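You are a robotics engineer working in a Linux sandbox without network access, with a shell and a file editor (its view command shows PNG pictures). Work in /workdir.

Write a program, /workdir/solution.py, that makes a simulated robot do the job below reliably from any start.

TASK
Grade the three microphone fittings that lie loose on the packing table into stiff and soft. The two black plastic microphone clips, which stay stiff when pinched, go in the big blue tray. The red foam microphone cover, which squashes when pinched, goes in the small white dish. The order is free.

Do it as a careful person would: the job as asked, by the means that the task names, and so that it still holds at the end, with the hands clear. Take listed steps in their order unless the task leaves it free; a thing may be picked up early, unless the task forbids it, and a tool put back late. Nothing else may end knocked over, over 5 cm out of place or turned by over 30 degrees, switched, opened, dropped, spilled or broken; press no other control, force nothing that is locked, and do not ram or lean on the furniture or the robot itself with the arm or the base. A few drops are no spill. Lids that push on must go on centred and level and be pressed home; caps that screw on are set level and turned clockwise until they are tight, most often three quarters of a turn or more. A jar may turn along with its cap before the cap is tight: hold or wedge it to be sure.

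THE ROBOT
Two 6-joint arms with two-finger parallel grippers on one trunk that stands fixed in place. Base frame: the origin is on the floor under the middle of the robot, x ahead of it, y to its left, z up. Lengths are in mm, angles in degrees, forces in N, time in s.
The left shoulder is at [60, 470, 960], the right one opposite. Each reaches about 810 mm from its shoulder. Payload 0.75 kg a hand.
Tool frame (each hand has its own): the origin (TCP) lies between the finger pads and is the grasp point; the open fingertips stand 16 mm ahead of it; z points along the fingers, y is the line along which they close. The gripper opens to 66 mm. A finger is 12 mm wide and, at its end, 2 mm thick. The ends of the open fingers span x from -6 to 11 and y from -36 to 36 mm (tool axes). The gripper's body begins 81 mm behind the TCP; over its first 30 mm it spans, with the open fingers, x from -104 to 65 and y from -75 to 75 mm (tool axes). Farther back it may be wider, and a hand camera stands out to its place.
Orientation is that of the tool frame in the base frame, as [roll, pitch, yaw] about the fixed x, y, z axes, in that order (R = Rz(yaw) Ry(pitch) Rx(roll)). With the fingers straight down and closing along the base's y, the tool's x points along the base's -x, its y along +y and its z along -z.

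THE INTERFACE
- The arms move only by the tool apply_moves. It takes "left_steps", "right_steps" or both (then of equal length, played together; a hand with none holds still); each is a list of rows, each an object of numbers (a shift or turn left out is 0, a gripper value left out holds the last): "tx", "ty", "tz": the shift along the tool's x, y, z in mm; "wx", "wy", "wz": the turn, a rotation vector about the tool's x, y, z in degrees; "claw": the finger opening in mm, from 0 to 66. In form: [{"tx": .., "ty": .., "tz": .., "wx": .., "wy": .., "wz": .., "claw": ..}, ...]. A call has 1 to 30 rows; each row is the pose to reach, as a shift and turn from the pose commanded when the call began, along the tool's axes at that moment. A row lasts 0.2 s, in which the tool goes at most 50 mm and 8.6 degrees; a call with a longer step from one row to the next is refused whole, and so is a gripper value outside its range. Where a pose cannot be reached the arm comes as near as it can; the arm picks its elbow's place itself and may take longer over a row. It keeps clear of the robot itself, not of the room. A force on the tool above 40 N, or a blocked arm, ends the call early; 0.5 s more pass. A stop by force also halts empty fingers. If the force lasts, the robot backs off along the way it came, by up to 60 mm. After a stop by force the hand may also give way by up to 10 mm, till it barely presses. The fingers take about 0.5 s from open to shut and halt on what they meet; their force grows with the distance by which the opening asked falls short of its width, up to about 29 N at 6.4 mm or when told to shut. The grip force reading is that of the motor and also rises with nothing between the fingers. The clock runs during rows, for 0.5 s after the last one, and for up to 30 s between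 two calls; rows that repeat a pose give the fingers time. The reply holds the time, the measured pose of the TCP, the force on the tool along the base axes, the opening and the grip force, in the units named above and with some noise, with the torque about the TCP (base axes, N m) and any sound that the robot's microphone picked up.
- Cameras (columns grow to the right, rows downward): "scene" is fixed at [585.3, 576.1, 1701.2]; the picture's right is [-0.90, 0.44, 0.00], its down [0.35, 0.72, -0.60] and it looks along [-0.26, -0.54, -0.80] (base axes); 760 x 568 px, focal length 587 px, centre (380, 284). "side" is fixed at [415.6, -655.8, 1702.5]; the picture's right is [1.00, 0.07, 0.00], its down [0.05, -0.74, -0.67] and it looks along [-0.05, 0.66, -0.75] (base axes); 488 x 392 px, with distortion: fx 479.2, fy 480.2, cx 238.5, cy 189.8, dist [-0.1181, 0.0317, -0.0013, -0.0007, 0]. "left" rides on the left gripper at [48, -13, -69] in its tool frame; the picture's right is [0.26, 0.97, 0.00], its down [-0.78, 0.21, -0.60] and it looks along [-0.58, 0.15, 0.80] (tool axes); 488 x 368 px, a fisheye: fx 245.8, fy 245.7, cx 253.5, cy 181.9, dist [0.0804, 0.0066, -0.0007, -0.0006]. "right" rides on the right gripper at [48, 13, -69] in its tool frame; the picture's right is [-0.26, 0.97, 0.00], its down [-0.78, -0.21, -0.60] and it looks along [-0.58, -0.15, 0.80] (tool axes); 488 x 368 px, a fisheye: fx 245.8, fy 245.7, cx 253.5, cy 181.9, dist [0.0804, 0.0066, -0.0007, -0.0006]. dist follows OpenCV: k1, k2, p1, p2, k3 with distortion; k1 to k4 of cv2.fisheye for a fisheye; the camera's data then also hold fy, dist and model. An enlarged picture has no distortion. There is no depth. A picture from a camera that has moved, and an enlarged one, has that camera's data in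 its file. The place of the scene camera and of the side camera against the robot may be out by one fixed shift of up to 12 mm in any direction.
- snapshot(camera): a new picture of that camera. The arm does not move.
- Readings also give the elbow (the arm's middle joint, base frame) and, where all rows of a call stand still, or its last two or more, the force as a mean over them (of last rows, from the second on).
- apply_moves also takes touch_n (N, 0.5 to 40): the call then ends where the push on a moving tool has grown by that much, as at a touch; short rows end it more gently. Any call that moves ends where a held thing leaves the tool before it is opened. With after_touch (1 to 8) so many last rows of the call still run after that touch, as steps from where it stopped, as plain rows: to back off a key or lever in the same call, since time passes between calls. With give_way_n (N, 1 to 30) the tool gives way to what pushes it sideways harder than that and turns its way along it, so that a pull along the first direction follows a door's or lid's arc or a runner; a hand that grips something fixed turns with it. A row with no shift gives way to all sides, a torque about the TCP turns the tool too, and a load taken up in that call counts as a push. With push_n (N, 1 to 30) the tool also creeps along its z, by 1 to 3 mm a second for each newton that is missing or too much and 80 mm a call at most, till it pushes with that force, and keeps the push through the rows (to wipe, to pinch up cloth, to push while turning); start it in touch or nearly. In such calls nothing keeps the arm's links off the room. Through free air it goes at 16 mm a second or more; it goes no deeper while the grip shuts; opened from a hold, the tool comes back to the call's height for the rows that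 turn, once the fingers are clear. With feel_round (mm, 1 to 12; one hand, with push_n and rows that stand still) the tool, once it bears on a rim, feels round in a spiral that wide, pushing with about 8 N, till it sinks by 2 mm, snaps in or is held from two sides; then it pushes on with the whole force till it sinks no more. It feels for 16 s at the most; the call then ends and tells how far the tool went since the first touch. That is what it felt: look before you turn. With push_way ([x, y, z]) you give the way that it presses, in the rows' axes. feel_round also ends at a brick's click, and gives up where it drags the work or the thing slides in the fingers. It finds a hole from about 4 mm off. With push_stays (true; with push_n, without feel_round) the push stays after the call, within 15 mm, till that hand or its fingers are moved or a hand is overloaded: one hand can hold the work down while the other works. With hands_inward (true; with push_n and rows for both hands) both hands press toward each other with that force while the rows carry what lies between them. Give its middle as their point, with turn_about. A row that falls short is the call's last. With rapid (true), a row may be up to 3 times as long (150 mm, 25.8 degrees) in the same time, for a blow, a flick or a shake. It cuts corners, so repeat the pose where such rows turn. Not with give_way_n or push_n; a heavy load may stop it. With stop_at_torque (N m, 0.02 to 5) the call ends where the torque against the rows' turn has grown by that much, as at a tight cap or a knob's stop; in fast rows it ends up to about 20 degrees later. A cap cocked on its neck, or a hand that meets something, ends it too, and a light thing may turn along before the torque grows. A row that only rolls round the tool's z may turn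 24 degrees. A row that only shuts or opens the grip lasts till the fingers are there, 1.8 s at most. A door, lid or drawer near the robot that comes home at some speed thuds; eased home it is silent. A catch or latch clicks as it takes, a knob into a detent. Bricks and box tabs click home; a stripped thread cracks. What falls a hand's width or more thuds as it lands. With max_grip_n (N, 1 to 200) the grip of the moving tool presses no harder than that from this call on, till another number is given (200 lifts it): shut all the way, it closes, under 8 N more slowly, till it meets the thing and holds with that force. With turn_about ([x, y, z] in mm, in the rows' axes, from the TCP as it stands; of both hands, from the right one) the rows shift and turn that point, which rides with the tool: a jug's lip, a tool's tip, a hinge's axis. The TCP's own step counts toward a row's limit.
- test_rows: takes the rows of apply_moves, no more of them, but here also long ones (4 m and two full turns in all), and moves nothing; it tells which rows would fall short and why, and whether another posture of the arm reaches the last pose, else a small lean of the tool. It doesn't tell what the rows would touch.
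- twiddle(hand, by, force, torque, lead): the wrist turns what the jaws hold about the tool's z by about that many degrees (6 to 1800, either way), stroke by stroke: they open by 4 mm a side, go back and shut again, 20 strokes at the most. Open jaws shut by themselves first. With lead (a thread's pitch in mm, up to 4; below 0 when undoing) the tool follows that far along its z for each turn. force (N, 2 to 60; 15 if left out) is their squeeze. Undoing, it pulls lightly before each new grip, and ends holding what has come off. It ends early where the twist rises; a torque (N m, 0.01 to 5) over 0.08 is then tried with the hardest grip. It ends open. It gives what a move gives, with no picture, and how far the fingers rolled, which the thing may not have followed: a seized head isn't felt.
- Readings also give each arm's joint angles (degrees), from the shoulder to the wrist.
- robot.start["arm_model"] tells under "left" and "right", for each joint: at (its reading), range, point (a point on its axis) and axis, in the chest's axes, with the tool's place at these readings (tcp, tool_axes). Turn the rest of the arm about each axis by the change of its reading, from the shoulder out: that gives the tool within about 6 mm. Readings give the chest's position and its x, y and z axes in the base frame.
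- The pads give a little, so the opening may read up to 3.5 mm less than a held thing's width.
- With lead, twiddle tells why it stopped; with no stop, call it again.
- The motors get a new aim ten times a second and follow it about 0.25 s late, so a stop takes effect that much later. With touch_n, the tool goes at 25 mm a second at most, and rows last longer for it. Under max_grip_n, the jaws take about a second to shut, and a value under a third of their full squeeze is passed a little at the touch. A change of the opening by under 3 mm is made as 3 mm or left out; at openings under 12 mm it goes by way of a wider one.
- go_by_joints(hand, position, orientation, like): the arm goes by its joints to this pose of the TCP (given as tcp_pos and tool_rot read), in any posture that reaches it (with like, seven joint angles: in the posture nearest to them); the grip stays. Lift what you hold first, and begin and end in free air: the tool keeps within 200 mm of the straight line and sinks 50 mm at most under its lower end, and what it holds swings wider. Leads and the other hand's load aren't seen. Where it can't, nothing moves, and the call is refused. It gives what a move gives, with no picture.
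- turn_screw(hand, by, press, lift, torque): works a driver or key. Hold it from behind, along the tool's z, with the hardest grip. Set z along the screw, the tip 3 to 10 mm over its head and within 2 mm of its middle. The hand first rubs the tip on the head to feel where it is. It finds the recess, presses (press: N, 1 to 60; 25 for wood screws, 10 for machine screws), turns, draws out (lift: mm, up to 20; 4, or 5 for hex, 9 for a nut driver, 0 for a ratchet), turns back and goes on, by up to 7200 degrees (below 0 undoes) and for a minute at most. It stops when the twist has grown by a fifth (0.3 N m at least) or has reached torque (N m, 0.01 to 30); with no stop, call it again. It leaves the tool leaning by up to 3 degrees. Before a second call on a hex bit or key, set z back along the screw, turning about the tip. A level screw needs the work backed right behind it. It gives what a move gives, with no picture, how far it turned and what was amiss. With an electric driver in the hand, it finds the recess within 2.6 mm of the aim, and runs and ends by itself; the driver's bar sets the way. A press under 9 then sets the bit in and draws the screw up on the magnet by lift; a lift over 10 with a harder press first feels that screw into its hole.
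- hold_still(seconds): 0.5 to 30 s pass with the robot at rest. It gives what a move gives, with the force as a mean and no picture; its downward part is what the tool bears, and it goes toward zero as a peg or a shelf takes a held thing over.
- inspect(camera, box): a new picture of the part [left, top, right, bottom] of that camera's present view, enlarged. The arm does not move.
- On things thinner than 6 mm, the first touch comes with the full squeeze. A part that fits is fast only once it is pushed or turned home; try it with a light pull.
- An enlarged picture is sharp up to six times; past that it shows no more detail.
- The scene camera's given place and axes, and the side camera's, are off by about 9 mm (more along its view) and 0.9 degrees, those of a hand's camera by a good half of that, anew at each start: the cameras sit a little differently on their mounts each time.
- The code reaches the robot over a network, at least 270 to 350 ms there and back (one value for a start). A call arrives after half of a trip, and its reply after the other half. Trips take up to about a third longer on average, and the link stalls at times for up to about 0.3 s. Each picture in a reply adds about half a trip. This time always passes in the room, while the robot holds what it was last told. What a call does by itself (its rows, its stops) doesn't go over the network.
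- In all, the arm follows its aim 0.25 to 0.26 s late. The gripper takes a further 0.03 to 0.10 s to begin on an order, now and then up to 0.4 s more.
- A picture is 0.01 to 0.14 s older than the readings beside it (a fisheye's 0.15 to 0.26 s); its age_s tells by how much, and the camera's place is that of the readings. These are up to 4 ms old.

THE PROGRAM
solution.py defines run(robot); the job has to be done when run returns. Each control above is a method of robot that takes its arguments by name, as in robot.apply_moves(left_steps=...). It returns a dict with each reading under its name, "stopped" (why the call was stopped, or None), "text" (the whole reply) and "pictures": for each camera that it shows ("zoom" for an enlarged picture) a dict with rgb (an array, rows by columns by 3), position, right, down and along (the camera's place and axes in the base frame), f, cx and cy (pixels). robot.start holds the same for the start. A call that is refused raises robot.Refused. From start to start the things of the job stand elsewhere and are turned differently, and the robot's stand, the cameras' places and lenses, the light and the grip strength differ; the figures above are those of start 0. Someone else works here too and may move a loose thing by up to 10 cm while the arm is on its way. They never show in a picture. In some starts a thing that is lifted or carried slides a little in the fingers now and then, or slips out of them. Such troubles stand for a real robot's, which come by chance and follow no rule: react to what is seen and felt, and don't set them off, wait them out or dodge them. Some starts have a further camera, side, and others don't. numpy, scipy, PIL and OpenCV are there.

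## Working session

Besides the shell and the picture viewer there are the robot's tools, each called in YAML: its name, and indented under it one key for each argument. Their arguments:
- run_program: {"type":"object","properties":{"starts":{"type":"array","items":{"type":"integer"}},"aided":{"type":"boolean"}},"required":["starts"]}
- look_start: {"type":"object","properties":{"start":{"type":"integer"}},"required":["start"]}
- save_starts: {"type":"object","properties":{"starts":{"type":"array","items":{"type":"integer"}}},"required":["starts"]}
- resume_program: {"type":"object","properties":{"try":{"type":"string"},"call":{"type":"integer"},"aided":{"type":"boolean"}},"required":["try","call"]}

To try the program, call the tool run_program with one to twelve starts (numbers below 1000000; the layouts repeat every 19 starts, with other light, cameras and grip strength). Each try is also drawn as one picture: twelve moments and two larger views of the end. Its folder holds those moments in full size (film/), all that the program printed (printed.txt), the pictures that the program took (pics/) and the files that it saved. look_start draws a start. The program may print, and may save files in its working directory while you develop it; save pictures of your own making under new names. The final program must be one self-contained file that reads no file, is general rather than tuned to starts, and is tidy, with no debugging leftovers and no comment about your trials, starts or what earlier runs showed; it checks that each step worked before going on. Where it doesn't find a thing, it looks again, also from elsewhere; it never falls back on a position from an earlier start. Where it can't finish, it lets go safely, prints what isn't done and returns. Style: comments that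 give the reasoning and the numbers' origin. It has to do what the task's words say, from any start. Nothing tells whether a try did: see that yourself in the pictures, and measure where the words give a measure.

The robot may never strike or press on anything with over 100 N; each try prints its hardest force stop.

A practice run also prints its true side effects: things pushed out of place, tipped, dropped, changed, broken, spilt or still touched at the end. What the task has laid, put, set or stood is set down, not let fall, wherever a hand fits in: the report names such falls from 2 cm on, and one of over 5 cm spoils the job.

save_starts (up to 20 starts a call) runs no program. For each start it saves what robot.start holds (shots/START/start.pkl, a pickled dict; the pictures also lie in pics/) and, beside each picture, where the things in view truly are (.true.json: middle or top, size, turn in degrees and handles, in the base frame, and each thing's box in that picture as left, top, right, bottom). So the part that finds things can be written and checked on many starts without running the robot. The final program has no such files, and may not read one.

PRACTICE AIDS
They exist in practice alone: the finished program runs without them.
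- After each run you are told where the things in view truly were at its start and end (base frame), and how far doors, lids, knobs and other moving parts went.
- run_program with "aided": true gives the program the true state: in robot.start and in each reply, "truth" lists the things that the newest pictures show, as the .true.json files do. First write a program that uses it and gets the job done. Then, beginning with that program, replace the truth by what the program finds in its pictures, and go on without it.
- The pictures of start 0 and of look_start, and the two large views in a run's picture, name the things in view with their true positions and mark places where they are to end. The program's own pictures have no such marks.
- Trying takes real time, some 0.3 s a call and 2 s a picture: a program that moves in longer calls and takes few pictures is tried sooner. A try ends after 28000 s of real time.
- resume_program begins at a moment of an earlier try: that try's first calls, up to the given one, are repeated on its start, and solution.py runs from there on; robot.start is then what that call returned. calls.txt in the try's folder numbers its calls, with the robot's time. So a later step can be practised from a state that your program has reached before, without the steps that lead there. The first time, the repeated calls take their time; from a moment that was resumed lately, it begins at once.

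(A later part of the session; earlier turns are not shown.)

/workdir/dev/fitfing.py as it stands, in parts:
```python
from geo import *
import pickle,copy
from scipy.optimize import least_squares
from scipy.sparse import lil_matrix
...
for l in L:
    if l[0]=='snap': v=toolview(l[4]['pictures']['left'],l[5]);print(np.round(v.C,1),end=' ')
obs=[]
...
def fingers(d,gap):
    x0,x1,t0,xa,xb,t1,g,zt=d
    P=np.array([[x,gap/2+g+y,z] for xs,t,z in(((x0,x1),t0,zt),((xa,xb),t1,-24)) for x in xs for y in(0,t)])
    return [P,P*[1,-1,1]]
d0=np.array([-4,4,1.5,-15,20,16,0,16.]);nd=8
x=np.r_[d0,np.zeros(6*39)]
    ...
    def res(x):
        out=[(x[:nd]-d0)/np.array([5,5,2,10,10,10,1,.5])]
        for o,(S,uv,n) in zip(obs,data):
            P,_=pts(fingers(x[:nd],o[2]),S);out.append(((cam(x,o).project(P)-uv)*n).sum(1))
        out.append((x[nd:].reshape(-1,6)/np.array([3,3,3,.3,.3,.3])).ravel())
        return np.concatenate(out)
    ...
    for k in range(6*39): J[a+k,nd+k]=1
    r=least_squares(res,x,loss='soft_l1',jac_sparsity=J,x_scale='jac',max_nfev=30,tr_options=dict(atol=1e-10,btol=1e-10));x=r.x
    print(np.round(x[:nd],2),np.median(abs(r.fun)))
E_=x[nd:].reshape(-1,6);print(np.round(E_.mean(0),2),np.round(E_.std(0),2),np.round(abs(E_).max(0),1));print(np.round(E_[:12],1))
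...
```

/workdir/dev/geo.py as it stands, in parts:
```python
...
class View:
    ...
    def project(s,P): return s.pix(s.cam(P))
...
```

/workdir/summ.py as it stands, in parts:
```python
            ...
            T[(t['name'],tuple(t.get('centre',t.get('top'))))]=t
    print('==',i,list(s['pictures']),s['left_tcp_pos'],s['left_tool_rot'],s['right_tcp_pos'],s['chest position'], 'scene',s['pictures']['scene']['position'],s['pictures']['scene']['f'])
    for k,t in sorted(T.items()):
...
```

View /tmp/a.png

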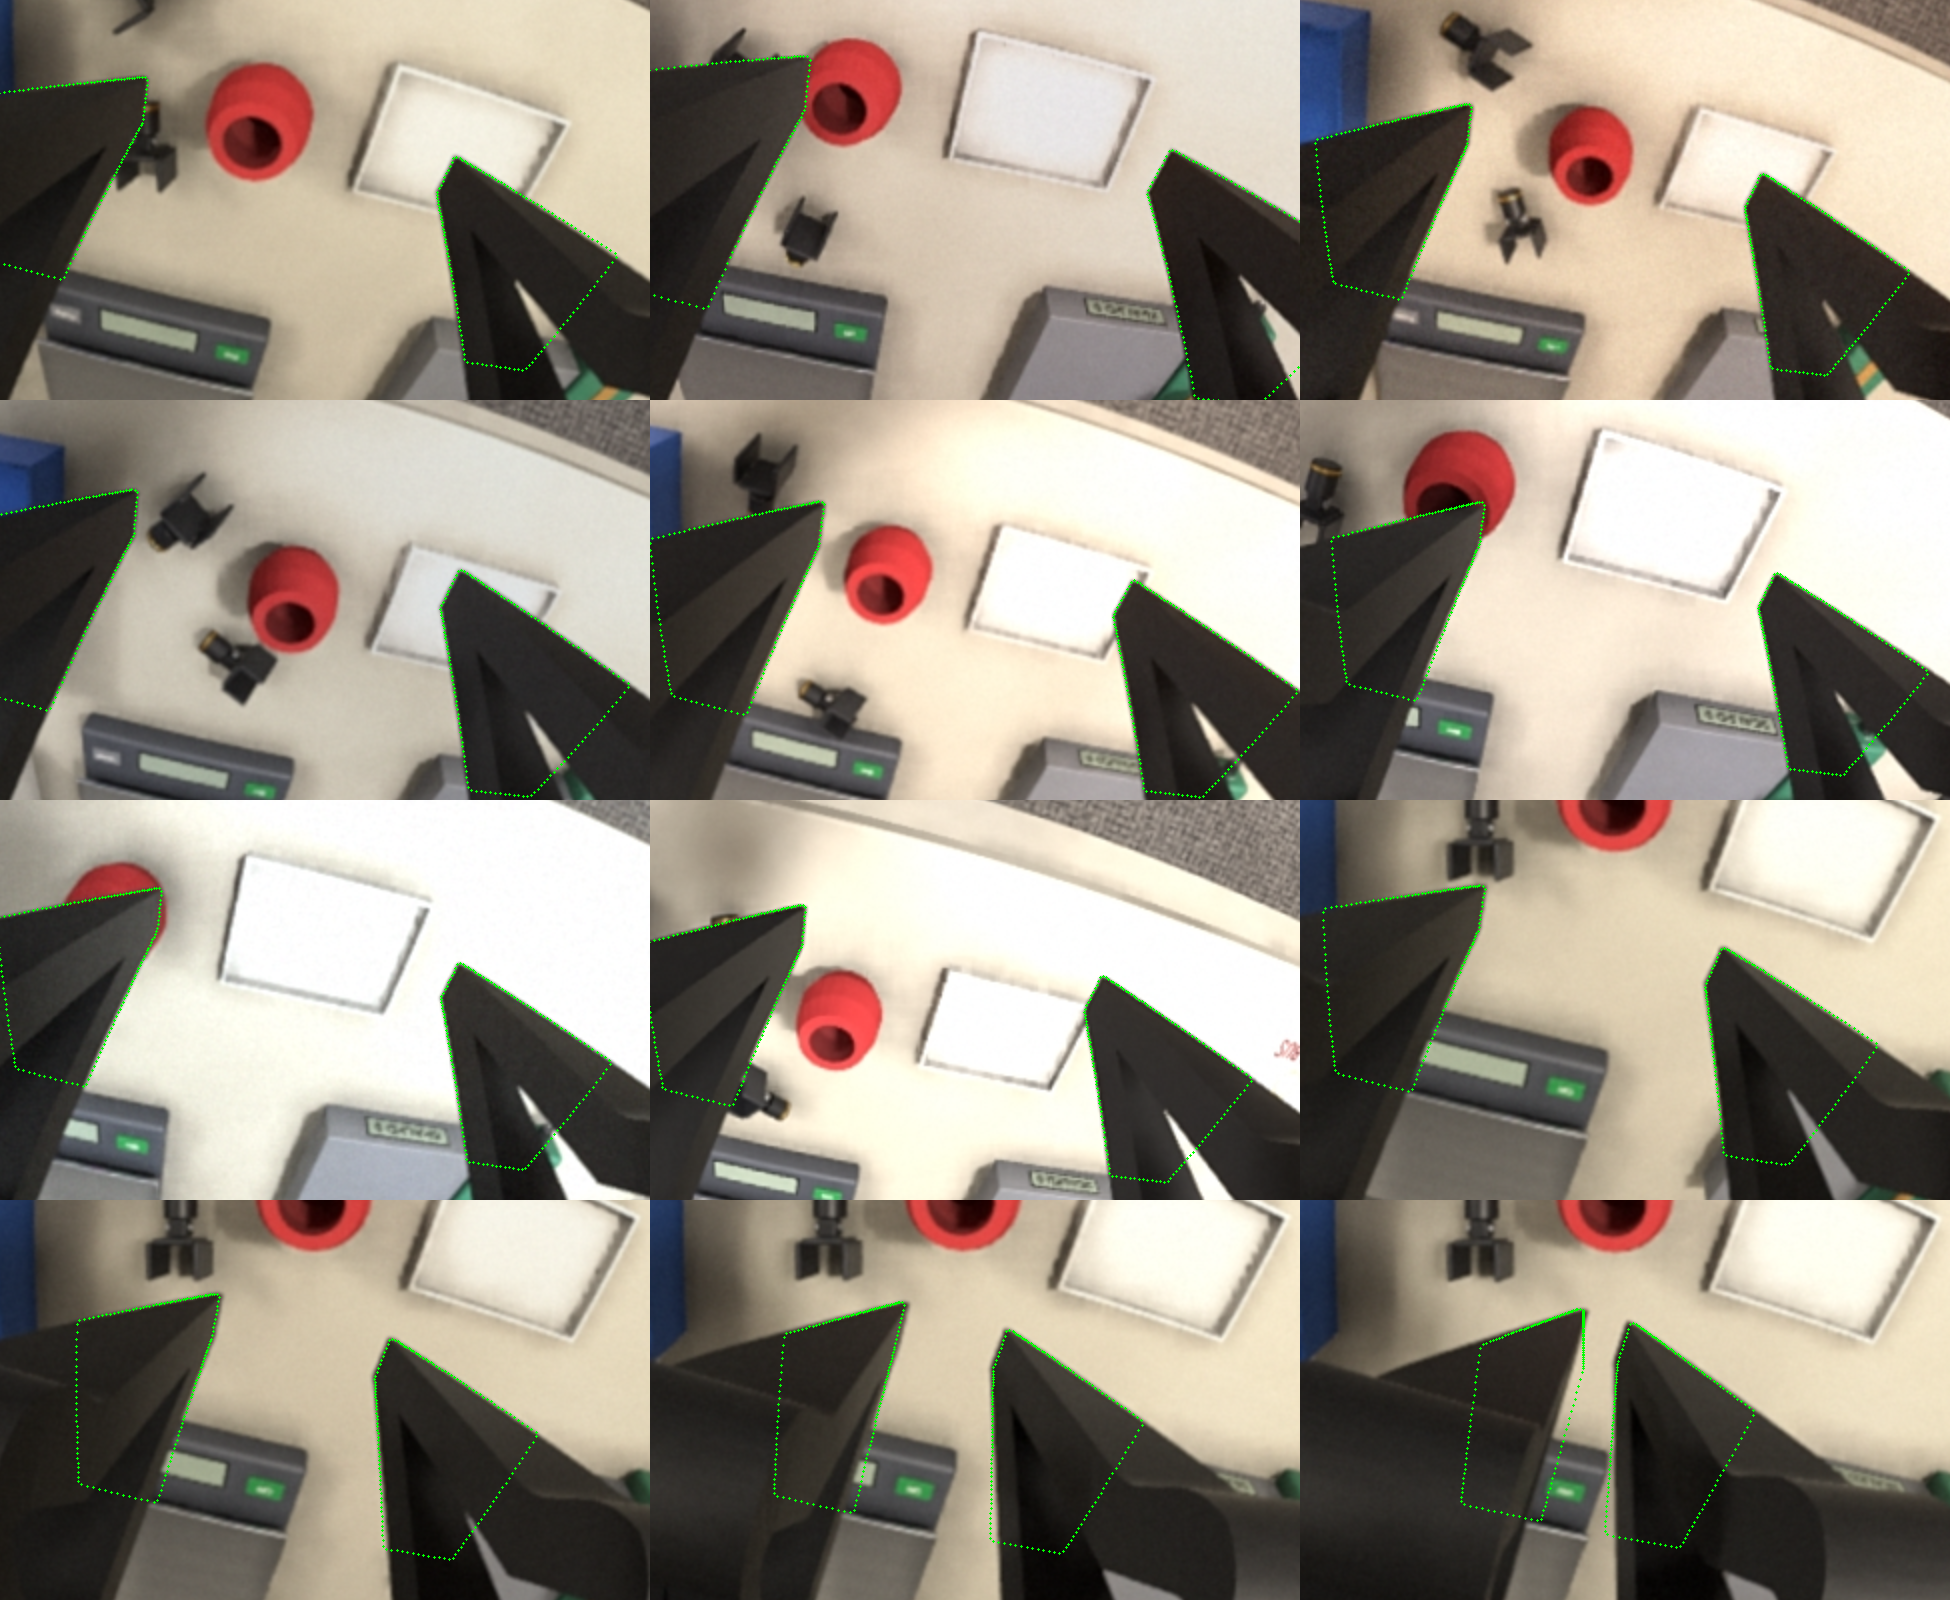

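```bash
cd /workdir/dev; python3 - <<'E'
s=open('fitfing.py').read()
s=s.replace("x0,x1,t0,xa,xb,t1,g,zt=d","x0,x1,t0,xa,xb,t1,g,zt,g1=d")
s=s.replace("P=np.array([[x,gap/2+g+y,z] for xs,t,z in(((x0,x1),t0,zt),((xa,xb),t1,-24)) for x in xs for y in(0,t)])","P=np.array([[x,gap/2+gg+y,z] for xs,t,z,gg in(((x0,x1),t0,zt,g),((xa,xb),t1,-24,g1)) for x in xs for y in(0,t)])")
s=s.replace("d0=np.array([-4,4,1.5,-15,20,16,0,16.]);nd=8","d0=np.array([-4.3,6,1.,-11.5,17,13,0,16.,1.5]);nd=9")
s=s.replace("np.array([5,5,2,10,10,10,1,.5])","np.array([5,5,2,10,10,10,1,3,5])")
s=s.replace("np.array([3,3,3,.3,.3,.3])","np.array([4,4,4,.4,.4,.4])")
s=s.replace("    print(np.round(x[:nd],2)","    print(r.cost,np.round(x[:nd],2)")
s=s.replace("jac_sparsity=J,x_scale='jac',max_nfev=30,tr_options=dict(atol=1e-10,btol=1e-10)","jac=lambda x:approx_derivative(res,x,sparsity=J.tocsr(),method='2-point',abs_step=1e-4).toarray(),max_nfev=15")
s=s.replace("import pickle,copy","import pickle,copy\nfrom scipy.optimize._numdiff import approx_derivative")
s=s.replace("    if l[0]=='snap': v=toolview","    if 0: v=toolview")
open('fitfing.py','w').write(s)
E
time python3 fitfing.py
```

```text
[[ 2.559e-01  9.667e-01 -1.000e-04]
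 [-7.757e-01  2.053e-01 -5.968e-01]
 [-5.769e-01  1.528e-01  8.024e-01]] [ 47.534411   -12.70443233 -68.40668699]
1159.8671620652044 [ -3.7    6.13   1.89 -17.37  15.34  14.85   0.12  17.86   3.76] 0.11956531787926317
843.2588027254003 [ -2.48   7.3    1.63 -17.12  15.9   14.7    0.14  17.08   4.15] 0.11117456332495221
491.21703646688314 [ -2.42   7.35   1.55 -17.06  15.82  14.79   0.11  16.8    4.12] 0.09774380650913408
324.74143759041567 [ -2.41   7.36   1.54 -17.04  15.78  14.95   0.11  16.79   4.1 ] 0.09356755321692545
263.29744116287225 [ -2.41   7.37   1.53 -17.02  15.77  14.97   0.11  16.76   4.09] 0.09294585272960394
259.24300002552803 [ -2.41   7.37   1.53 -16.97  15.78  14.98   0.12  16.76   4.07] 0.09307564941195656
[-0.09  1.03 -0.3   0.05 -0.   -0.25] [4.29 3.87 5.46 0.22 0.27 0.37] [10.1  9.6  9.8  0.8  0.9  0.9]
[[ -0.2   1.3  -5.4   0.1   0.6  -0.9]
 [-10.1  -3.3   8.6   0.1   0.1  -0.1]
 [  6.7  -3.1  -8.7   0.1   0.2   0.1]
 [  1.6   1.3   0.6  -0.1  -0.2  -0.7]
 [  2.5  -5.7  -1.7   0.    0.3  -0.8]
 [  5.1  -6.3  -8.   -0.1   0.4   0.1]
 [  3.5  -1.2  -7.9   0.2   0.1  -0.5]
 [  6.8  -1.   -6.6  -0.1   0.1  -0.3]
 [  2.2   6.7  -7.7  -0.   -0.2  -0.1]
 [  0.5   5.5  -9.8  -0.1   0.1  -0. ]
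 [ -3.5   3.6   4.4  -0.3  -0.1  -0.1]
 [  1.8  -1.3  -6.4   0.4  -0.    0.1]]
real	0m12.383s
user	0m20.527s
sys	0m0.206s
```

```bash
cd /workdir; cat > solution.py <<'E'
import numpy as np, pickle
from scipy.spatial.transform import Rotation as Rot
LOG=[]
def pose(r,h='left'):
    return np.array(r[h+'_tcp_pos']), Rot.from_euler('xyz',r[h+'_tool_rot'],degrees=True).as_matrix()
class Arm:
    def __init__(s,robot,h='left'):
        s.robot=robot; s.h=h; s.r=robot.start; s.p,s.R=pose(s.r,h)
    def move(s,p,R,claw=None,v=30,tag='',**kw):
        d=s.R.T@(np.array(p,float)-s.p); w=Rot.from_matrix(s.R.T@R).as_rotvec(degrees=True)
        n=int(min(30,max(1,np.ceil(np.linalg.norm(d)/v),np.ceil(np.linalg.norm(w)/7))))
        rows=[]
        for i in range(1,n+1):
            row=dict(zip(['tx','ty','tz','wx','wy','wz'],map(float,np.r_[d,w]*i/n)))
            if claw is not None: row['claw']=claw
            rows.append(row)
        r=s.r=s.robot.apply_moves(**{s.h+'_steps':rows},**kw)
        s.p,s.R=np.array(p,float),R
        pm,Rm=pose(r,s.h)
        print(tag,'cmd',np.round(p,1),'err',np.round(pm-s.p,1),np.round(Rot.from_matrix(Rm@R.T).as_rotvec(degrees=True),1),r[s.h+'_wrist_force'],r[s.h+'_finger_gap'],r['stopped'],r[s.h+'_joint angles'])
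        LOG.append(('move',tag,s.p,s.R,r))
        return r
    def snap(s,tag='',cam='left'):
        z=s.robot.snapshot(camera=cam); LOG.append(('snap',tag,s.p,s.R,z,s.r)); return z
def proj(c,P):
    d=np.array(P)-c['position']; x,y,z=d@c['right'],d@c['down'],d@c['along']
    return c['cx']+c['f']*x/z,c['cy']+c['f']*y/z
def tool(az,lean,spin):
    return Rot.from_euler('z',az,degrees=True).as_matrix()@Rot.from_euler('y',-lean,degrees=True).as_matrix()@Rot.from_euler('z',spin-az,degrees=True).as_matrix()@np.diag([-1.,1,-1])
def run(robot):
    a=Arm(robot); b=Arm(robot,'right')
    D=tool(0,0,0)
    b.move((280,-430,1130),D)
    a.move((420,230,1100),D)
    a.snap('first')
    for p,R in [((420,220,1000),D),((420,220,980),tool(0,0,45)),((420,220,980),tool(0,0,-45)),((420,220,980),tool(0,0,-110)),((420,220,980),tool(0,0,-170)),((420,220,980),tool(0,0,-60)),((420,220,980),tool(0,0,60)),((400,150,980),D),((400,150,1050),D),((350,100,980),D),((480,120,980),tool(-40,20,-40)),((540,80,980),tool(-40,30,-40)),((480,-40,980),tool(-50,35,-50)),((420,0,1000),tool(-50,15,-50)),((420,330,980),D),((420,330,1040),tool(0,20,0))]:
        a.move(p,R); a.move(p,R); a.snap('pose')
    sc=robot.start['pictures']['scene']
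    P=np.array([450,60,1080.]); ray=P-sc['position']; ray/=np.linalg.norm(ray)
    z=np.array([0,0,-1.]); z-=ray*(z@ray); z/=np.linalg.norm(z)
    for k in range(2):
        x=[np.cross(ray,z),-ray][k]
        if x[0]>0: x=-x
        R=np.c_[x,np.cross(z,x),z]
        a.move(P,R); a.move(P,R)
        u,v=proj(sc,P-z*90)
        zz=robot.inspect(camera='scene',box=[int(u-130),int(v-110),int(u+130),int(v+110)]); LOG.append(('zoom','grip',a.p,a.R,zz,a.r))
    pickle.dump(LOG,open('log.pkl','wb'))
E
```

```text
(no output)
```

run_program:
  starts: [2,5,11]
  aided: true

```text
start 2: the program ran to its end; ended at 78 s after 57 calls; force stops 0; side effects: none; picture: runs/005_start2/film.png
truly, at the start (base frame, mm): microphone clip middle [363.0, 122.0, 878.0], turned 163.0 degrees; outgoing mail tray top [470.0, -110.0, 863.0], turned 90.0 degrees; microphone clip middle [515.0, 178.0, 878.0], turned 119.0 degrees; foam windscreen middle [420.0, 220.0, 895.0]; pick dish top [420.0, 360.0, 863.0], turned 90.0 degrees; outgoing mail tray middle [470.0, -110.0, 885.0], turned 90.0 degrees; pick dish middle [420.0, 360.0, 867.0], turned 90.0 degrees; rubber stamp middle [415.0, -330.0, 896.0], turned -90.0 degrees; postal scale tare key middle [657.0, 80.0, 893.0], slid to -0.0 (shut 0.0, open 3.0); postal scale power key middle [657.0, 240.0, 893.0], slid to -0.0 (shut 0.0, open 3.0)
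truly, at the end (base frame, mm): microphone clip middle [363.0, 122.0, 878.0], turned 163.0 degrees; outgoing mail tray top [470.0, -110.0, 863.0], turned 90.0 degrees; microphone clip middle [515.0, 178.0, 878.0], turned 119.0 degrees; foam windscreen middle [420.0, 220.0, 895.0]; pick dish top [420.0, 360.0, 863.0], turned 90.0 degrees; outgoing mail tray middle [470.0, -110.0, 885.0], turned 90.0 degrees; rubber stamp middle [415.0, -430.0, 896.0], turned -90.0 degrees; postal scale tare key middle [657.0, 80.0, 893.0], slid to -0.0 (shut 0.0, open 3.0); rubber stamp middle [415.0, -330.0, 896.0], turned -90.0 degrees; postal scale power key middle [657.0, 240.0, 893.0], slid to -0.0 (shut 0.0, open 3.0); postage print key middle [747.0, -100.0, 952.0], slid to -0.0 (shut 0.0, open 3.0); pick dish middle [420.0, 360.0, 867.0], turned 90.0 degrees; postal scale middle [765.0, 160.0, 875.0], turned -90.0 degrees; ink pad middle [585.0, -360.0, 868.0], turned -90.0 degrees; scale pan middle [795.0, 160.0, 904.0], slid to 0.6 (shut 0.0, open 10.0); postage printer middle [755.0, -100.0, 934.0], turned -90.0 degrees
truly, parts that move: postal scale tare key slides from 0 (shut) to 3 (open) mm: -0 at the start, -0 to -0 on the way, -0 at the end; postal scale power key slides from 0 (shut) to 3 (open) mm: -0 at the start, -0 to -0 on the way, -0 at the end; scale pan slides from 0 (shut) to 10 (open) mm: 0.6 at the start, 0.6 to 0.6 on the way, 0.6 at the end; sealer timer knob turns from 0 (shut) to 270 (open) degrees: 0 at the start, 0 to 0 on the way, 0 at the end; postage print key slides from 0 (shut) to 3 (open) mm: -0 at the start, -0 to -0 on the way, -0 at the end; sealer arm turns from 0 (shut) to 22 (open) degrees: -0 at the start, -0 to -0 on the way, -0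 at the end
3.4, 11.2, -10.0] 65.9 None [42.9, 22.2, 0.0, 61.7, 0.1, 96.5, 42.9]
 cmd [ 400  150 1050] err [ 0.5  2.7 -1.6] [ 0.2  0.3 -0. ] [-12.2, 11.4, -9.1] 65.9 None [42.9, 22.2, 0.0, 61.4, 0.1, 96.7, 42.9]
 cmd [350 100 980] err [1.6 1.6 6. ] [-0.4 -0.2 -0.2] [2.7, -3.5, 7.5] 65.9 None [51.6, 22.5, 0.0, 72.9, 0.1, 84.2, 51.4]
 cmd [350 100 980] err [1.3 1.5 5.3] [-0.3 -0.2 -0.1] [1.6, -0.7, 5.7] 65.9 None [51.7, 22.6, 0.0, 73.0, 0.1, 84.1, 51.5]
 cmd [480 120 980] err [-2.2  1.5  1. ] [0.3 0.3 0.2] [-15.3, 12.2, -4.0] 65.9 None [39.8, 24.8, 0.0, 72.6, 0.0, 63.1, -0.1]
 cmd [480 120 980] err [-1.7  1.1  0.9] [0.3 0.3 0.1] [-15.4, 12.3, -5.2] 65.9 None [39.8, 24.9, 0.0, 72.4, 0.0, 63.1, -0.1]
 cmd [540  80 980] err [-3.4  0.8 -0.3] [0.5 0.7 0.1] [-17.3, 13.3, -3.4] 65.9 None [39.1, 34.4, 0.0, 59.3, 0.6, 57.2, -1.1]
 cmd [540  80 980] err [-2.5 -0.1  0. ] [0.3 0.6 0. ] [-17.9, 13.9, -3.5] 65.9 None [39.1, 34.6, 0.0, 58.9, 0.6, 57.2, -1.1]
 cmd [480 -40 980] err [0.9 2.5 0.1] [ 0.2  0.2 -0.1] [-17.6, 21.4, -5.9] 65.9 None [50.4, 42.2, 0.0, 47.4, -0.2, 55.7, 0.3]
 cmd [480 -40 980] err [1.  2.4 0.2] [ 0.2  0.2 -0.1] [-13.7, 17.6, -4.4] 65.9 None [50.4, 42.2, 0.0, 47.4, -0.2, 55.7, 0.3]
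 cmd [ 420    0 1000] err [ 1.3  0.9 -8.8] [ 0.7  0.1 -0.2] [-12.2, 16.5, -9.2] 65.9 None [52.7, 42.3, 0.0, 39.6, -1.0, 83.9, 2.4]
 cmd [ 420    0 1000] err [ 0.5  1.4 -5.3] [ 0.7  0.2 -0.2] [-14.7, 19.2, -9.0] 65.9 None [52.7, 42.3, 0.0, 38.8, -0.9, 84.7, 2.4]
 cmd [420 330 980] err [ 1.9 -3.4 -7.4] [-0.2  0.7 -0.6] [14.1, -5.0, 0.2] 65.9 None [21.4, 8.1, 0.0, 96.6, 0.4, 75.9, 20.7]
 cmd [420 330 980] err [ 0.6 -2.5 -7.4] [ 0.   1.1 -0.3] [8.7, -3.7, -1.7] 65.9 None [21.3, 8.1, 0.0, 96.7, 0.4, 76.3, 20.9]
 cmd [ 420  330 1040] err [ 2.  -0.3 -6.3] [-0.   1.4  0.1] [14.4, -5.9, 5.5] 65.9 None [25.2, -5.1, 0.0, 103.0, -8.5, 65.5, 27.6]
 cmd [ 420  330 1040] err [ 1.3  0.  -6.2] [-0.1  1.2  0.2] [12.8, -5.4, 5.2] 65.9 None [25.2, -5.4, 0.0, 103.4, -8.6, 65.2, 27.8]
 cmd [ 450.   60. 1080.] err [-2.5  3.3 -0.4] [ 0.8  0.1 -0.2] [-14.3, 11.8, -6.1] 65.9 None [39.8, 18.6, 0.0, 69.3, 22.1, 59.9, 52.5]
 cmd [ 450.   60. 1080.] err [-2.3  2.   0.2] [ 0.5  0.2 -0.1] [-13.2, 13.0, -4.8] 65.9 None [39.8, 18.8, 0.0, 69.1, 22.3, 59.8, 52.6]
 cmd [ 450.   60. 1080.] err [-0.6  0.4  0.9] [0.  0.2 0.3] [-7.8, 6.4, -4.3] 65.9 None [39.8, 19.0, 0.0, 68.7, 22.4, 59.6, -37.0]
 cmd [ 450.   60. 1080.] err [-0.6  0.4  0.9] [0.  0.2 0.2] [-7.8, 6.3, -4.1] 65.9 None [39.8, 19.0, 0.0, 68.7, 22.4, 59.6, -37.1]

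start 5: the program ran to its end; ended at 81 s after 57 calls; force stops 0; side effects: none; picture: runs/005_start5/film.png
truly, at the start (base frame, mm): microphone clip middle [465.0, 65.0, 878.0], turned 80.0 degrees; outgoing mail tray top [470.0, -160.0, 863.0], turned 90.0 degrees; microphone clip middle [547.0, 111.0, 878.0], turned 113.0 degrees; foam windscreen middle [420.0, 170.0, 895.0]; pick dish top [420.0, 310.0, 863.0], turned 90.0 degrees; pick dish middle [420.0, 310.0, 867.0], turned 90.0 degrees; outgoing mail tray middle [470.0, -160.0, 885.0], turned 90.0 degrees; postal scale power key middle [657.0, 190.0, 893.0], slid to -0.0 (shut 0.0, open 3.0); rubber stamp middle [415.0, -380.0, 896.0], turned -90.0 degrees; postal scale tare key middle [657.0, 30.0, 893.0], slid to -0.0 (shut 0.0, open 3.0)
truly, at the end (base frame, mm): microphone clip middle [465.0, 65.0, 878.0], turned 80.0 degrees; outgoing mail tray top [470.0, -160.0, 863.0], turned 90.0 degrees; microphone clip middle [547.0, 111.0, 878.0], turned 113.0 degrees; foam windscreen middle [420.0, 170.0, 895.0]; pick dish top [420.0, 310.0, 863.0], turned 90.0 degrees; postal scale tare key middle [657.0, 30.0, 893.0], slid to -0.0 (shut 0.0, open 3.0); rubber stamp middle [415.0, -480.0, 896.0], turned -90.0 degrees; rubber stamp middle [415.0, -380.0, 896.0], turned -90.0 degrees; outgoing mail tray middle [470.0, -160.0, 885.0], turned 90.0 degrees; postal scale power key middle [657.0, 190.0, 893.0], slid to -0.0 (shut 0.0, open 3.0); pick dish middle [420.0, 310.0, 867.0], turned 90.0 degrees; postal scale middle [765.0, 110.0, 875.0], turned -90.0 degrees; postage print key middle [747.0, -150.0, 952.0], slid to -0.0 (shut 0.0, open 3.0); ink pad middle [585.0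, -410.0, 868.0], turned -90.0 degrees; scale pan middle [795.0, 110.0, 904.0], slid to 0.6 (shut 0.0, open 10.0); postage printer middle [755.0, -150.0, 934.0], turned -90.0 degrees
truly, parts that move: postal scale power key slides from 0 (shut) to 3 (open) mm: -0 at the start, -0 to -0 on the way, -0 at the end; postal scale tare key slides from 0 (shut) to 3 (open) mm: -0 at the start, -0 to -0 on the way, -0 at the end; sealer timer knob turns from 0 (shut) to 270 (open) degrees: 0 at the start, 0 to 0 on the way, 0 at the end; scale pan slides from 0 (shut) to 10 (open) mm: 0.6 at the start, 0.6 to 0.6 on the way, 0.6 at the end; postage print key slides from 0 (shut) to 3 (open) mm: -0 at the start, -0 to -0 on the way, -0 at the end; sealer arm turns from 0 (shut) to 22 (open) degrees: -0 at the start, -0 to -0 on the way, -0 at the end
2, 13.7, -9.2] 66.0 None [43.1, 21.8, 0.0, 62.0, 0.1, 96.4, 43.1]
 cmd [ 400  150 1050] err [-1.4  2.2  0. ] [ 0.   0.1 -0. ] [-13.4, 14.0, -9.6] 66.0 None [43.1, 21.8, 0.0, 61.8, 0.1, 96.6, 43.1]
 cmd [350 100 980] err [2.2 0.5 6.9] [-0.6 -0.4 -0.1] [2.4, -3.2, 6.8] 66.0 None [51.6, 22.5, 0.0, 72.8, 0.1, 84.0, 51.5]
 cmd [350 100 980] err [1.5 0.4 5.8] [-0.6 -0.4 -0.1] [2.3, -2.4, 6.4] 66.0 None [51.7, 22.5, 0.0, 73.0, 0.1, 83.9, 51.6]
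 cmd [480 120 980] err [-2.3  1.2  2.1] [ 0.3 -0.1  0.2] [-10.4, 7.9, -1.0] 66.0 None [40.0, 24.6, 0.0, 72.7, -0.4, 62.9, 0.3]
 cmd [480 120 980] err [-1.3  1.2  2.2] [ 0.2 -0.2  0.2] [-10.6, 7.4, -0.8] 66.0 None [39.9, 24.6, 0.0, 72.7, -0.3, 62.7, 0.1]
 cmd [540  80 980] err [-2.1  0.1 -1.3] [0.6 0.6 0. ] [-20.2, 13.9, -4.5] 66.0 None [39.1, 34.7, 0.0, 59.0, 0.4, 57.1, -1.1]
 cmd [540  80 980] err [-1.2 -0.1 -1. ] [ 0.5  0.4 -0.1] [-17.5, 13.3, -3.2] 66.0 None [39.1, 34.8, 0.0, 58.9, 0.5, 57.0, -1.2]
 cmd [480 -40 980] err [ 1.   3.1 -0.9] [0.4 0.1 0.2] [-19.3, 23.4, -7.2] 66.0 None [50.5, 42.2, 0.0, 47.6, -0.7, 55.7, 0.8]
 cmd [480 -40 980] err [ 1.   2.2 -1.1] [0.4 0.1 0.3] [-18.1, 23.9, -6.9] 66.0 None [50.5, 42.3, 0.0, 47.3, -0.8, 55.8, 1.0]
 cmd [ 420    0 1000] err [ 2.3  0.8 -2.1] [ 0.5  0.  -0. ] [-17.5, 24.4, -9.8] 66.0 None [52.6, 42.5, 0.0, 37.9, -0.9, 85.1, 2.5]
 cmd [ 420    0 1000] err [1.2 0.6 0.1] [ 0.5  0.  -0. ] [-17.1, 25.8, -9.8] 66.0 None [52.7, 42.5, 0.0, 37.4, -0.9, 85.5, 2.5]
 cmd [420 330 980] err [ 1.8 -4.4 -7. ] [ 0.1  0.8 -0.6] [16.4, -6.6, 0.8] 66.0 None [21.6, 8.3, 0.0, 96.3, 0.2, 76.3, 21.0]
 cmd [420 330 980] err [ 1.4 -3.7 -7.2] [ 0.1  0.9 -0.5] [15.9, -6.2, 0.8] 66.0 None [21.6, 8.2, 0.0, 96.5, 0.2, 76.3, 21.0]
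 cmd [ 420  330 1040] err [ 2.5 -1.4 -6.6] [-0.1  1.5  0.1] [14.6, -5.9, 4.9] 66.0 None [25.3, -4.9, 0.0, 102.8, -8.5, 65.5, 27.8]
 cmd [ 420  330 1040] err [ 1.9 -0.7 -6.9] [ 0.   1.2 -0. ] [14.9, -6.3, 4.9] 66.0 None [25.3, -5.2, 0.0, 103.2, -8.7, 65.2, 27.8]
 cmd [ 450.   60. 1080.] err [-0.3  3.3 -0.5] [ 0.6  0.1 -0. ] [-15.3, 11.5, -5.1] 66.0 None [36.1, 22.2, 0.0, 65.0, 32.7, 66.8, 34.9]
 cmd [ 450.   60. 1080.] err [-0.1  2.   0.1] [ 0.4 -0.2 -0. ] [-8.6, 6.7, -4.0] 66.0 None [36.2, 22.2, 0.0, 64.9, 32.7, 66.5, 34.9]
 cmd [ 450.   60. 1080.] err [-0.3  0.8  0.9] [0.1 0.  0.1] [-3.1, 3.0, 1.7] 66.0 None [36.2, 22.4, 0.0, 64.6, 32.9, 66.5, -54.9]
 cmd [ 450.   60. 1080.] err [-0.2  0.8  0.8] [ 0.1 -0.1 -0.1] [-3.1, 2.8, 0.7] 66.0 None [36.2, 22.4, 0.0, 64.7, 32.9, 66.5, -55.0]

start 11: the program ran to its end; ended at 77 s after 57 calls; force stops 0; side effects: none; picture: runs/005_start11/film.png
truly, at the start (base frame, mm): microphone clip middle [442.0, 98.0, 878.0], turned -73.0 degrees; outgoing mail tray top [520.0, -160.0, 863.0], turned 90.0 degrees; microphone clip middle [574.0, 46.0, 878.0], turned 3.0 degrees; foam windscreen middle [470.0, 170.0, 895.0]; pick dish top [470.0, 310.0, 863.0], turned 90.0 degrees; pick dish middle [470.0, 310.0, 867.0], turned 90.0 degrees; outgoing mail tray middle [520.0, -160.0, 885.0], turned 90.0 degrees; rubber stamp middle [465.0, -380.0, 896.0], turned -90.0 degrees; postal scale power key middle [707.0, 190.0, 893.0], slid to -0.0 (shut 0.0, open 3.0)
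truly, at the end (base frame, mm): microphone clip middle [442.0, 98.0, 878.0], turned -73.0 degrees; outgoing mail tray top [520.0, -160.0, 863.0], turned 90.0 degrees; microphone clip middle [574.0, 46.0, 878.0], turned 3.0 degrees; foam windscreen middle [470.0, 170.0, 895.0]; pick dish top [470.0, 310.0, 863.0], turned 90.0 degrees; rubber stamp middle [465.0, -480.0, 896.0], turned -90.0 degrees; outgoing mail tray middle [520.0, -160.0, 885.0], turned 90.0 degrees; rubber stamp middle [465.0, -380.0, 896.0], turned -90.0 degrees; postal scale tare key middle [707.0, 30.0, 893.0], slid to -0.0 (shut 0.0, open 3.0); pick dish middle [470.0, 310.0, 867.0], turned 90.0 degrees; postal scale power key middle [707.0, 190.0, 893.0], slid to -0.0 (shut 0.0, open 3.0); postal scale middle [815.0, 110.0, 875.0], turned -90.0 degrees; postage print key middle [797.0, -150.0, 952.0], slid to -0.0 (shut 0.0, open 3.0); ink pad middle [635.0, -410.0, 868.0], turned -90.0 degrees; scale pan middle [845.0, 110.0, 904.0], slid to 0.6 (shut 0.0, open 10.0)
truly, parts that move: postal scale power key slides from 0 (shut) to 3 (open) mm: -0 at the start, -0 to -0 on the way, -0 at the end; postal scale tare key slides from 0 (shut) to 3 (open) mm: -0 at the start, -0 to -0 on the way, -0 at the end; sealer timer knob turns from 0 (shut) to 270 (open) degrees: 0 at the start, 0 to 0 on the way, 0 at the end; scale pan slides from 0 (shut) to 10 (open) mm: 0.6 at the start, 0.6 to 0.6 on the way, 0.6 at the end; postage print key slides from 0 (shut) to 3 (open) mm: -0 at the start, -0 to -0 on the way, -0 at the end; sealer arm turns from 0 (shut) to 22 (open) degrees: -0 at the start, -0 to -0 on the way, -0 at the end
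, 13.0, -8.8] 66.0 None [43.2, 21.5, 0.0, 61.9, 0.2, 96.1, 43.4]
 cmd [ 400  150 1050] err [-1.4  1.2  3.3] [-0.5 -0.3  0.3] [-13.1, 12.7, -9.3] 66.0 None [43.2, 21.5, 0.0, 61.6, 0.2, 96.3, 43.4]
 cmd [350 100 980] err [0.3 0.8 8.5] [-0.6 -0.4 -0.1] [1.4, -1.6, 6.0] 66.0 None [51.8, 22.2, 0.0, 73.0, 0.1, 84.1, 51.6]
 cmd [350 100 980] err [0.  0.7 7.3] [-0.5 -0.4 -0.1] [1.8, -1.9, 6.4] 66.0 None [51.9, 22.2, 0.0, 73.2, 0.0, 84.0, 51.7]
 cmd [480 120 980] err [-3.6  1.8  3. ] [0.3 0.3 0.2] [-14.3, 10.3, -2.4] 66.0 None [39.9, 24.4, 0.0, 72.7, 0.0, 63.3, 0.1]
 cmd [480 120 980] err [-2.4  1.4  3.3] [ 0.1  0.1 -0.1] [-13.1, 9.6, -2.5] 66.0 None [39.8, 24.5, 0.0, 72.7, 0.1, 63.0, -0.3]
 cmd [540  80 980] err [-1.5  2.8  1.5] [ 0.3  0.4 -0.2] [-17.5, 12.8, -3.8] 66.0 None [38.7, 34.2, 0.0, 59.5, 0.9, 56.9, -1.8]
 cmd [540  80 980] err [-0.4  2.4  1.6] [ 0.2  0.4 -0.2] [-16.5, 13.3, -2.4] 66.0 None [38.7, 34.4, 0.0, 59.2, 1.0, 56.9, -1.9]
 cmd [480 -40 980] err [0.6 0.8 2.6] [ 0.1 -0.1  0.2] [-17.9, 22.5, -6.1] 66.0 None [50.6, 42.4, 0.0, 46.7, -0.6, 56.0, 0.8]
 cmd [480 -40 980] err [0.9 0.3 3.1] [ 0.  -0.2  0.1] [-17.4, 22.1, -5.9] 66.0 None [50.6, 42.5, 0.0, 46.5, -0.7, 56.1, 0.9]
 cmd [ 420    0 1000] err [ 1.2  0.8 -0.3] [0.2 0.1 0.2] [-14.3, 19.3, -8.4] 66.0 None [52.7, 42.2, 0.0, 38.0, -0.8, 85.0, 2.8]
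 cmd [ 420    0 1000] err [0.9 0.5 3.5] [ 0.  -0.   0.2] [-17.4, 22.2, -9.9] 66.0 None [52.7, 42.2, 0.0, 37.3, -0.8, 85.6, 2.8]
 cmd [420 330 980] err [ 1.9 -2.4 -8.6] [-0.1  0.9 -0.2] [16.2, -5.9, -0.9] 66.0 None [21.3, 8.2, 0.0, 96.7, 0.5, 75.9, 20.9]
 cmd [420 330 980] err [ 1.3 -1.7 -8.4] [-0.1  1.1 -0.1] [13.9, -6.3, -1.7] 66.0 None [21.2, 8.2, 0.0, 96.7, 0.5, 76.1, 20.9]
 cmd [ 420  330 1040] err [ 0.4  0.5 -7.3] [-0.1  1.8  0.2] [13.8, -5.5, 4.8] 66.0 None [25.1, -5.2, 0.0, 103.2, -8.2, 65.7, 27.5]
 cmd [ 420  330 1040] err [ 0.4  0.5 -7.3] [-0.3  1.4  0.1] [14.4, -5.5, 4.5] 66.0 None [25.1, -5.5, 0.0, 103.6, -8.4, 65.1, 27.6]
 cmd [ 450.   60. 1080.] err [0.7 3.7 1.8] [ 0.1 -0.4  0.2] [-20.4, 13.8, -10.4] 66.0 None [35.6, 31.1, 0.0, 47.7, 31.4, 83.9, 28.3]
 cmd [ 450.   60. 1080.] err [1.1 2.7 2.2] [-0.1 -0.4  0.1] [-20.6, 14.6, -10.8] 66.0 None [35.6, 31.4, 0.0, 47.3, 31.5, 84.0, 28.3]
 cmd [ 450.   60. 1080.] err [0.5 1.6 2.6] [-0.1 -0.3 -0.1] [-21.6, 14.8, -11.6] 66.0 None [35.7, 31.6, 0.0, 46.9, 31.6, 84.2, 118.3]
 cmd [ 450.   60. 1080.] err [0.5 1.5 2.7] [-0.1 -0.2 -0.2] [-20.2, 13.3, -9.9] 66.0 None [35.7, 31.6, 0.0, 46.9, 31.6, 84.2, 118.3]
```

```bash
cd /workdir/dev; cat > grip.py <<'E'
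from geo import *
import pickle
L=pickle.load(open('../runs/005_start5/log.pkl','rb'))
ims=[]
for k,l in enumerate([l for l in L if l[0]=='zoom']):
    v=View(l[4]['pictures']['zoom']);r=l[5];R=Rot.from_euler('xyz',r['left_tool_rot'],degrees=True).as_matrix();p=np.array(r['left_tcp_pos'])
    a,z=np.meshgrid(np.arange(-130,130,.3),np.arange(-230,50,.3))
    Q=np.stack([a,0*a,z] if k==0 else [0*a,a,z],-1);uv=v.project(Q@R.T+p).astype(np.float32)
    im=cv2.remap(v.rgb[:,:,::-1],uv[...,0],uv[...,1],cv2.INTER_CUBIC);im=(255*(im/255.)**.6).astype('uint8')
    for t in range(-120,130,20): x=int((t+130)/.3);im[::3,x]=(0,255,0);cv2.putText(im,str(t),(x,12),0,.45,(0,255,255))
    for t in range(-220,50,20): y=int((t+230)/.3);im[y,::3]=(0,255,0);cv2.putText(im,str(t),(0,y),0,.45,(0,255,255))
    ims.append(im)
cv2.imwrite('/tmp/a.png',np.hstack(ims))
E
python3 grip.py
```

```text
(no output)
```

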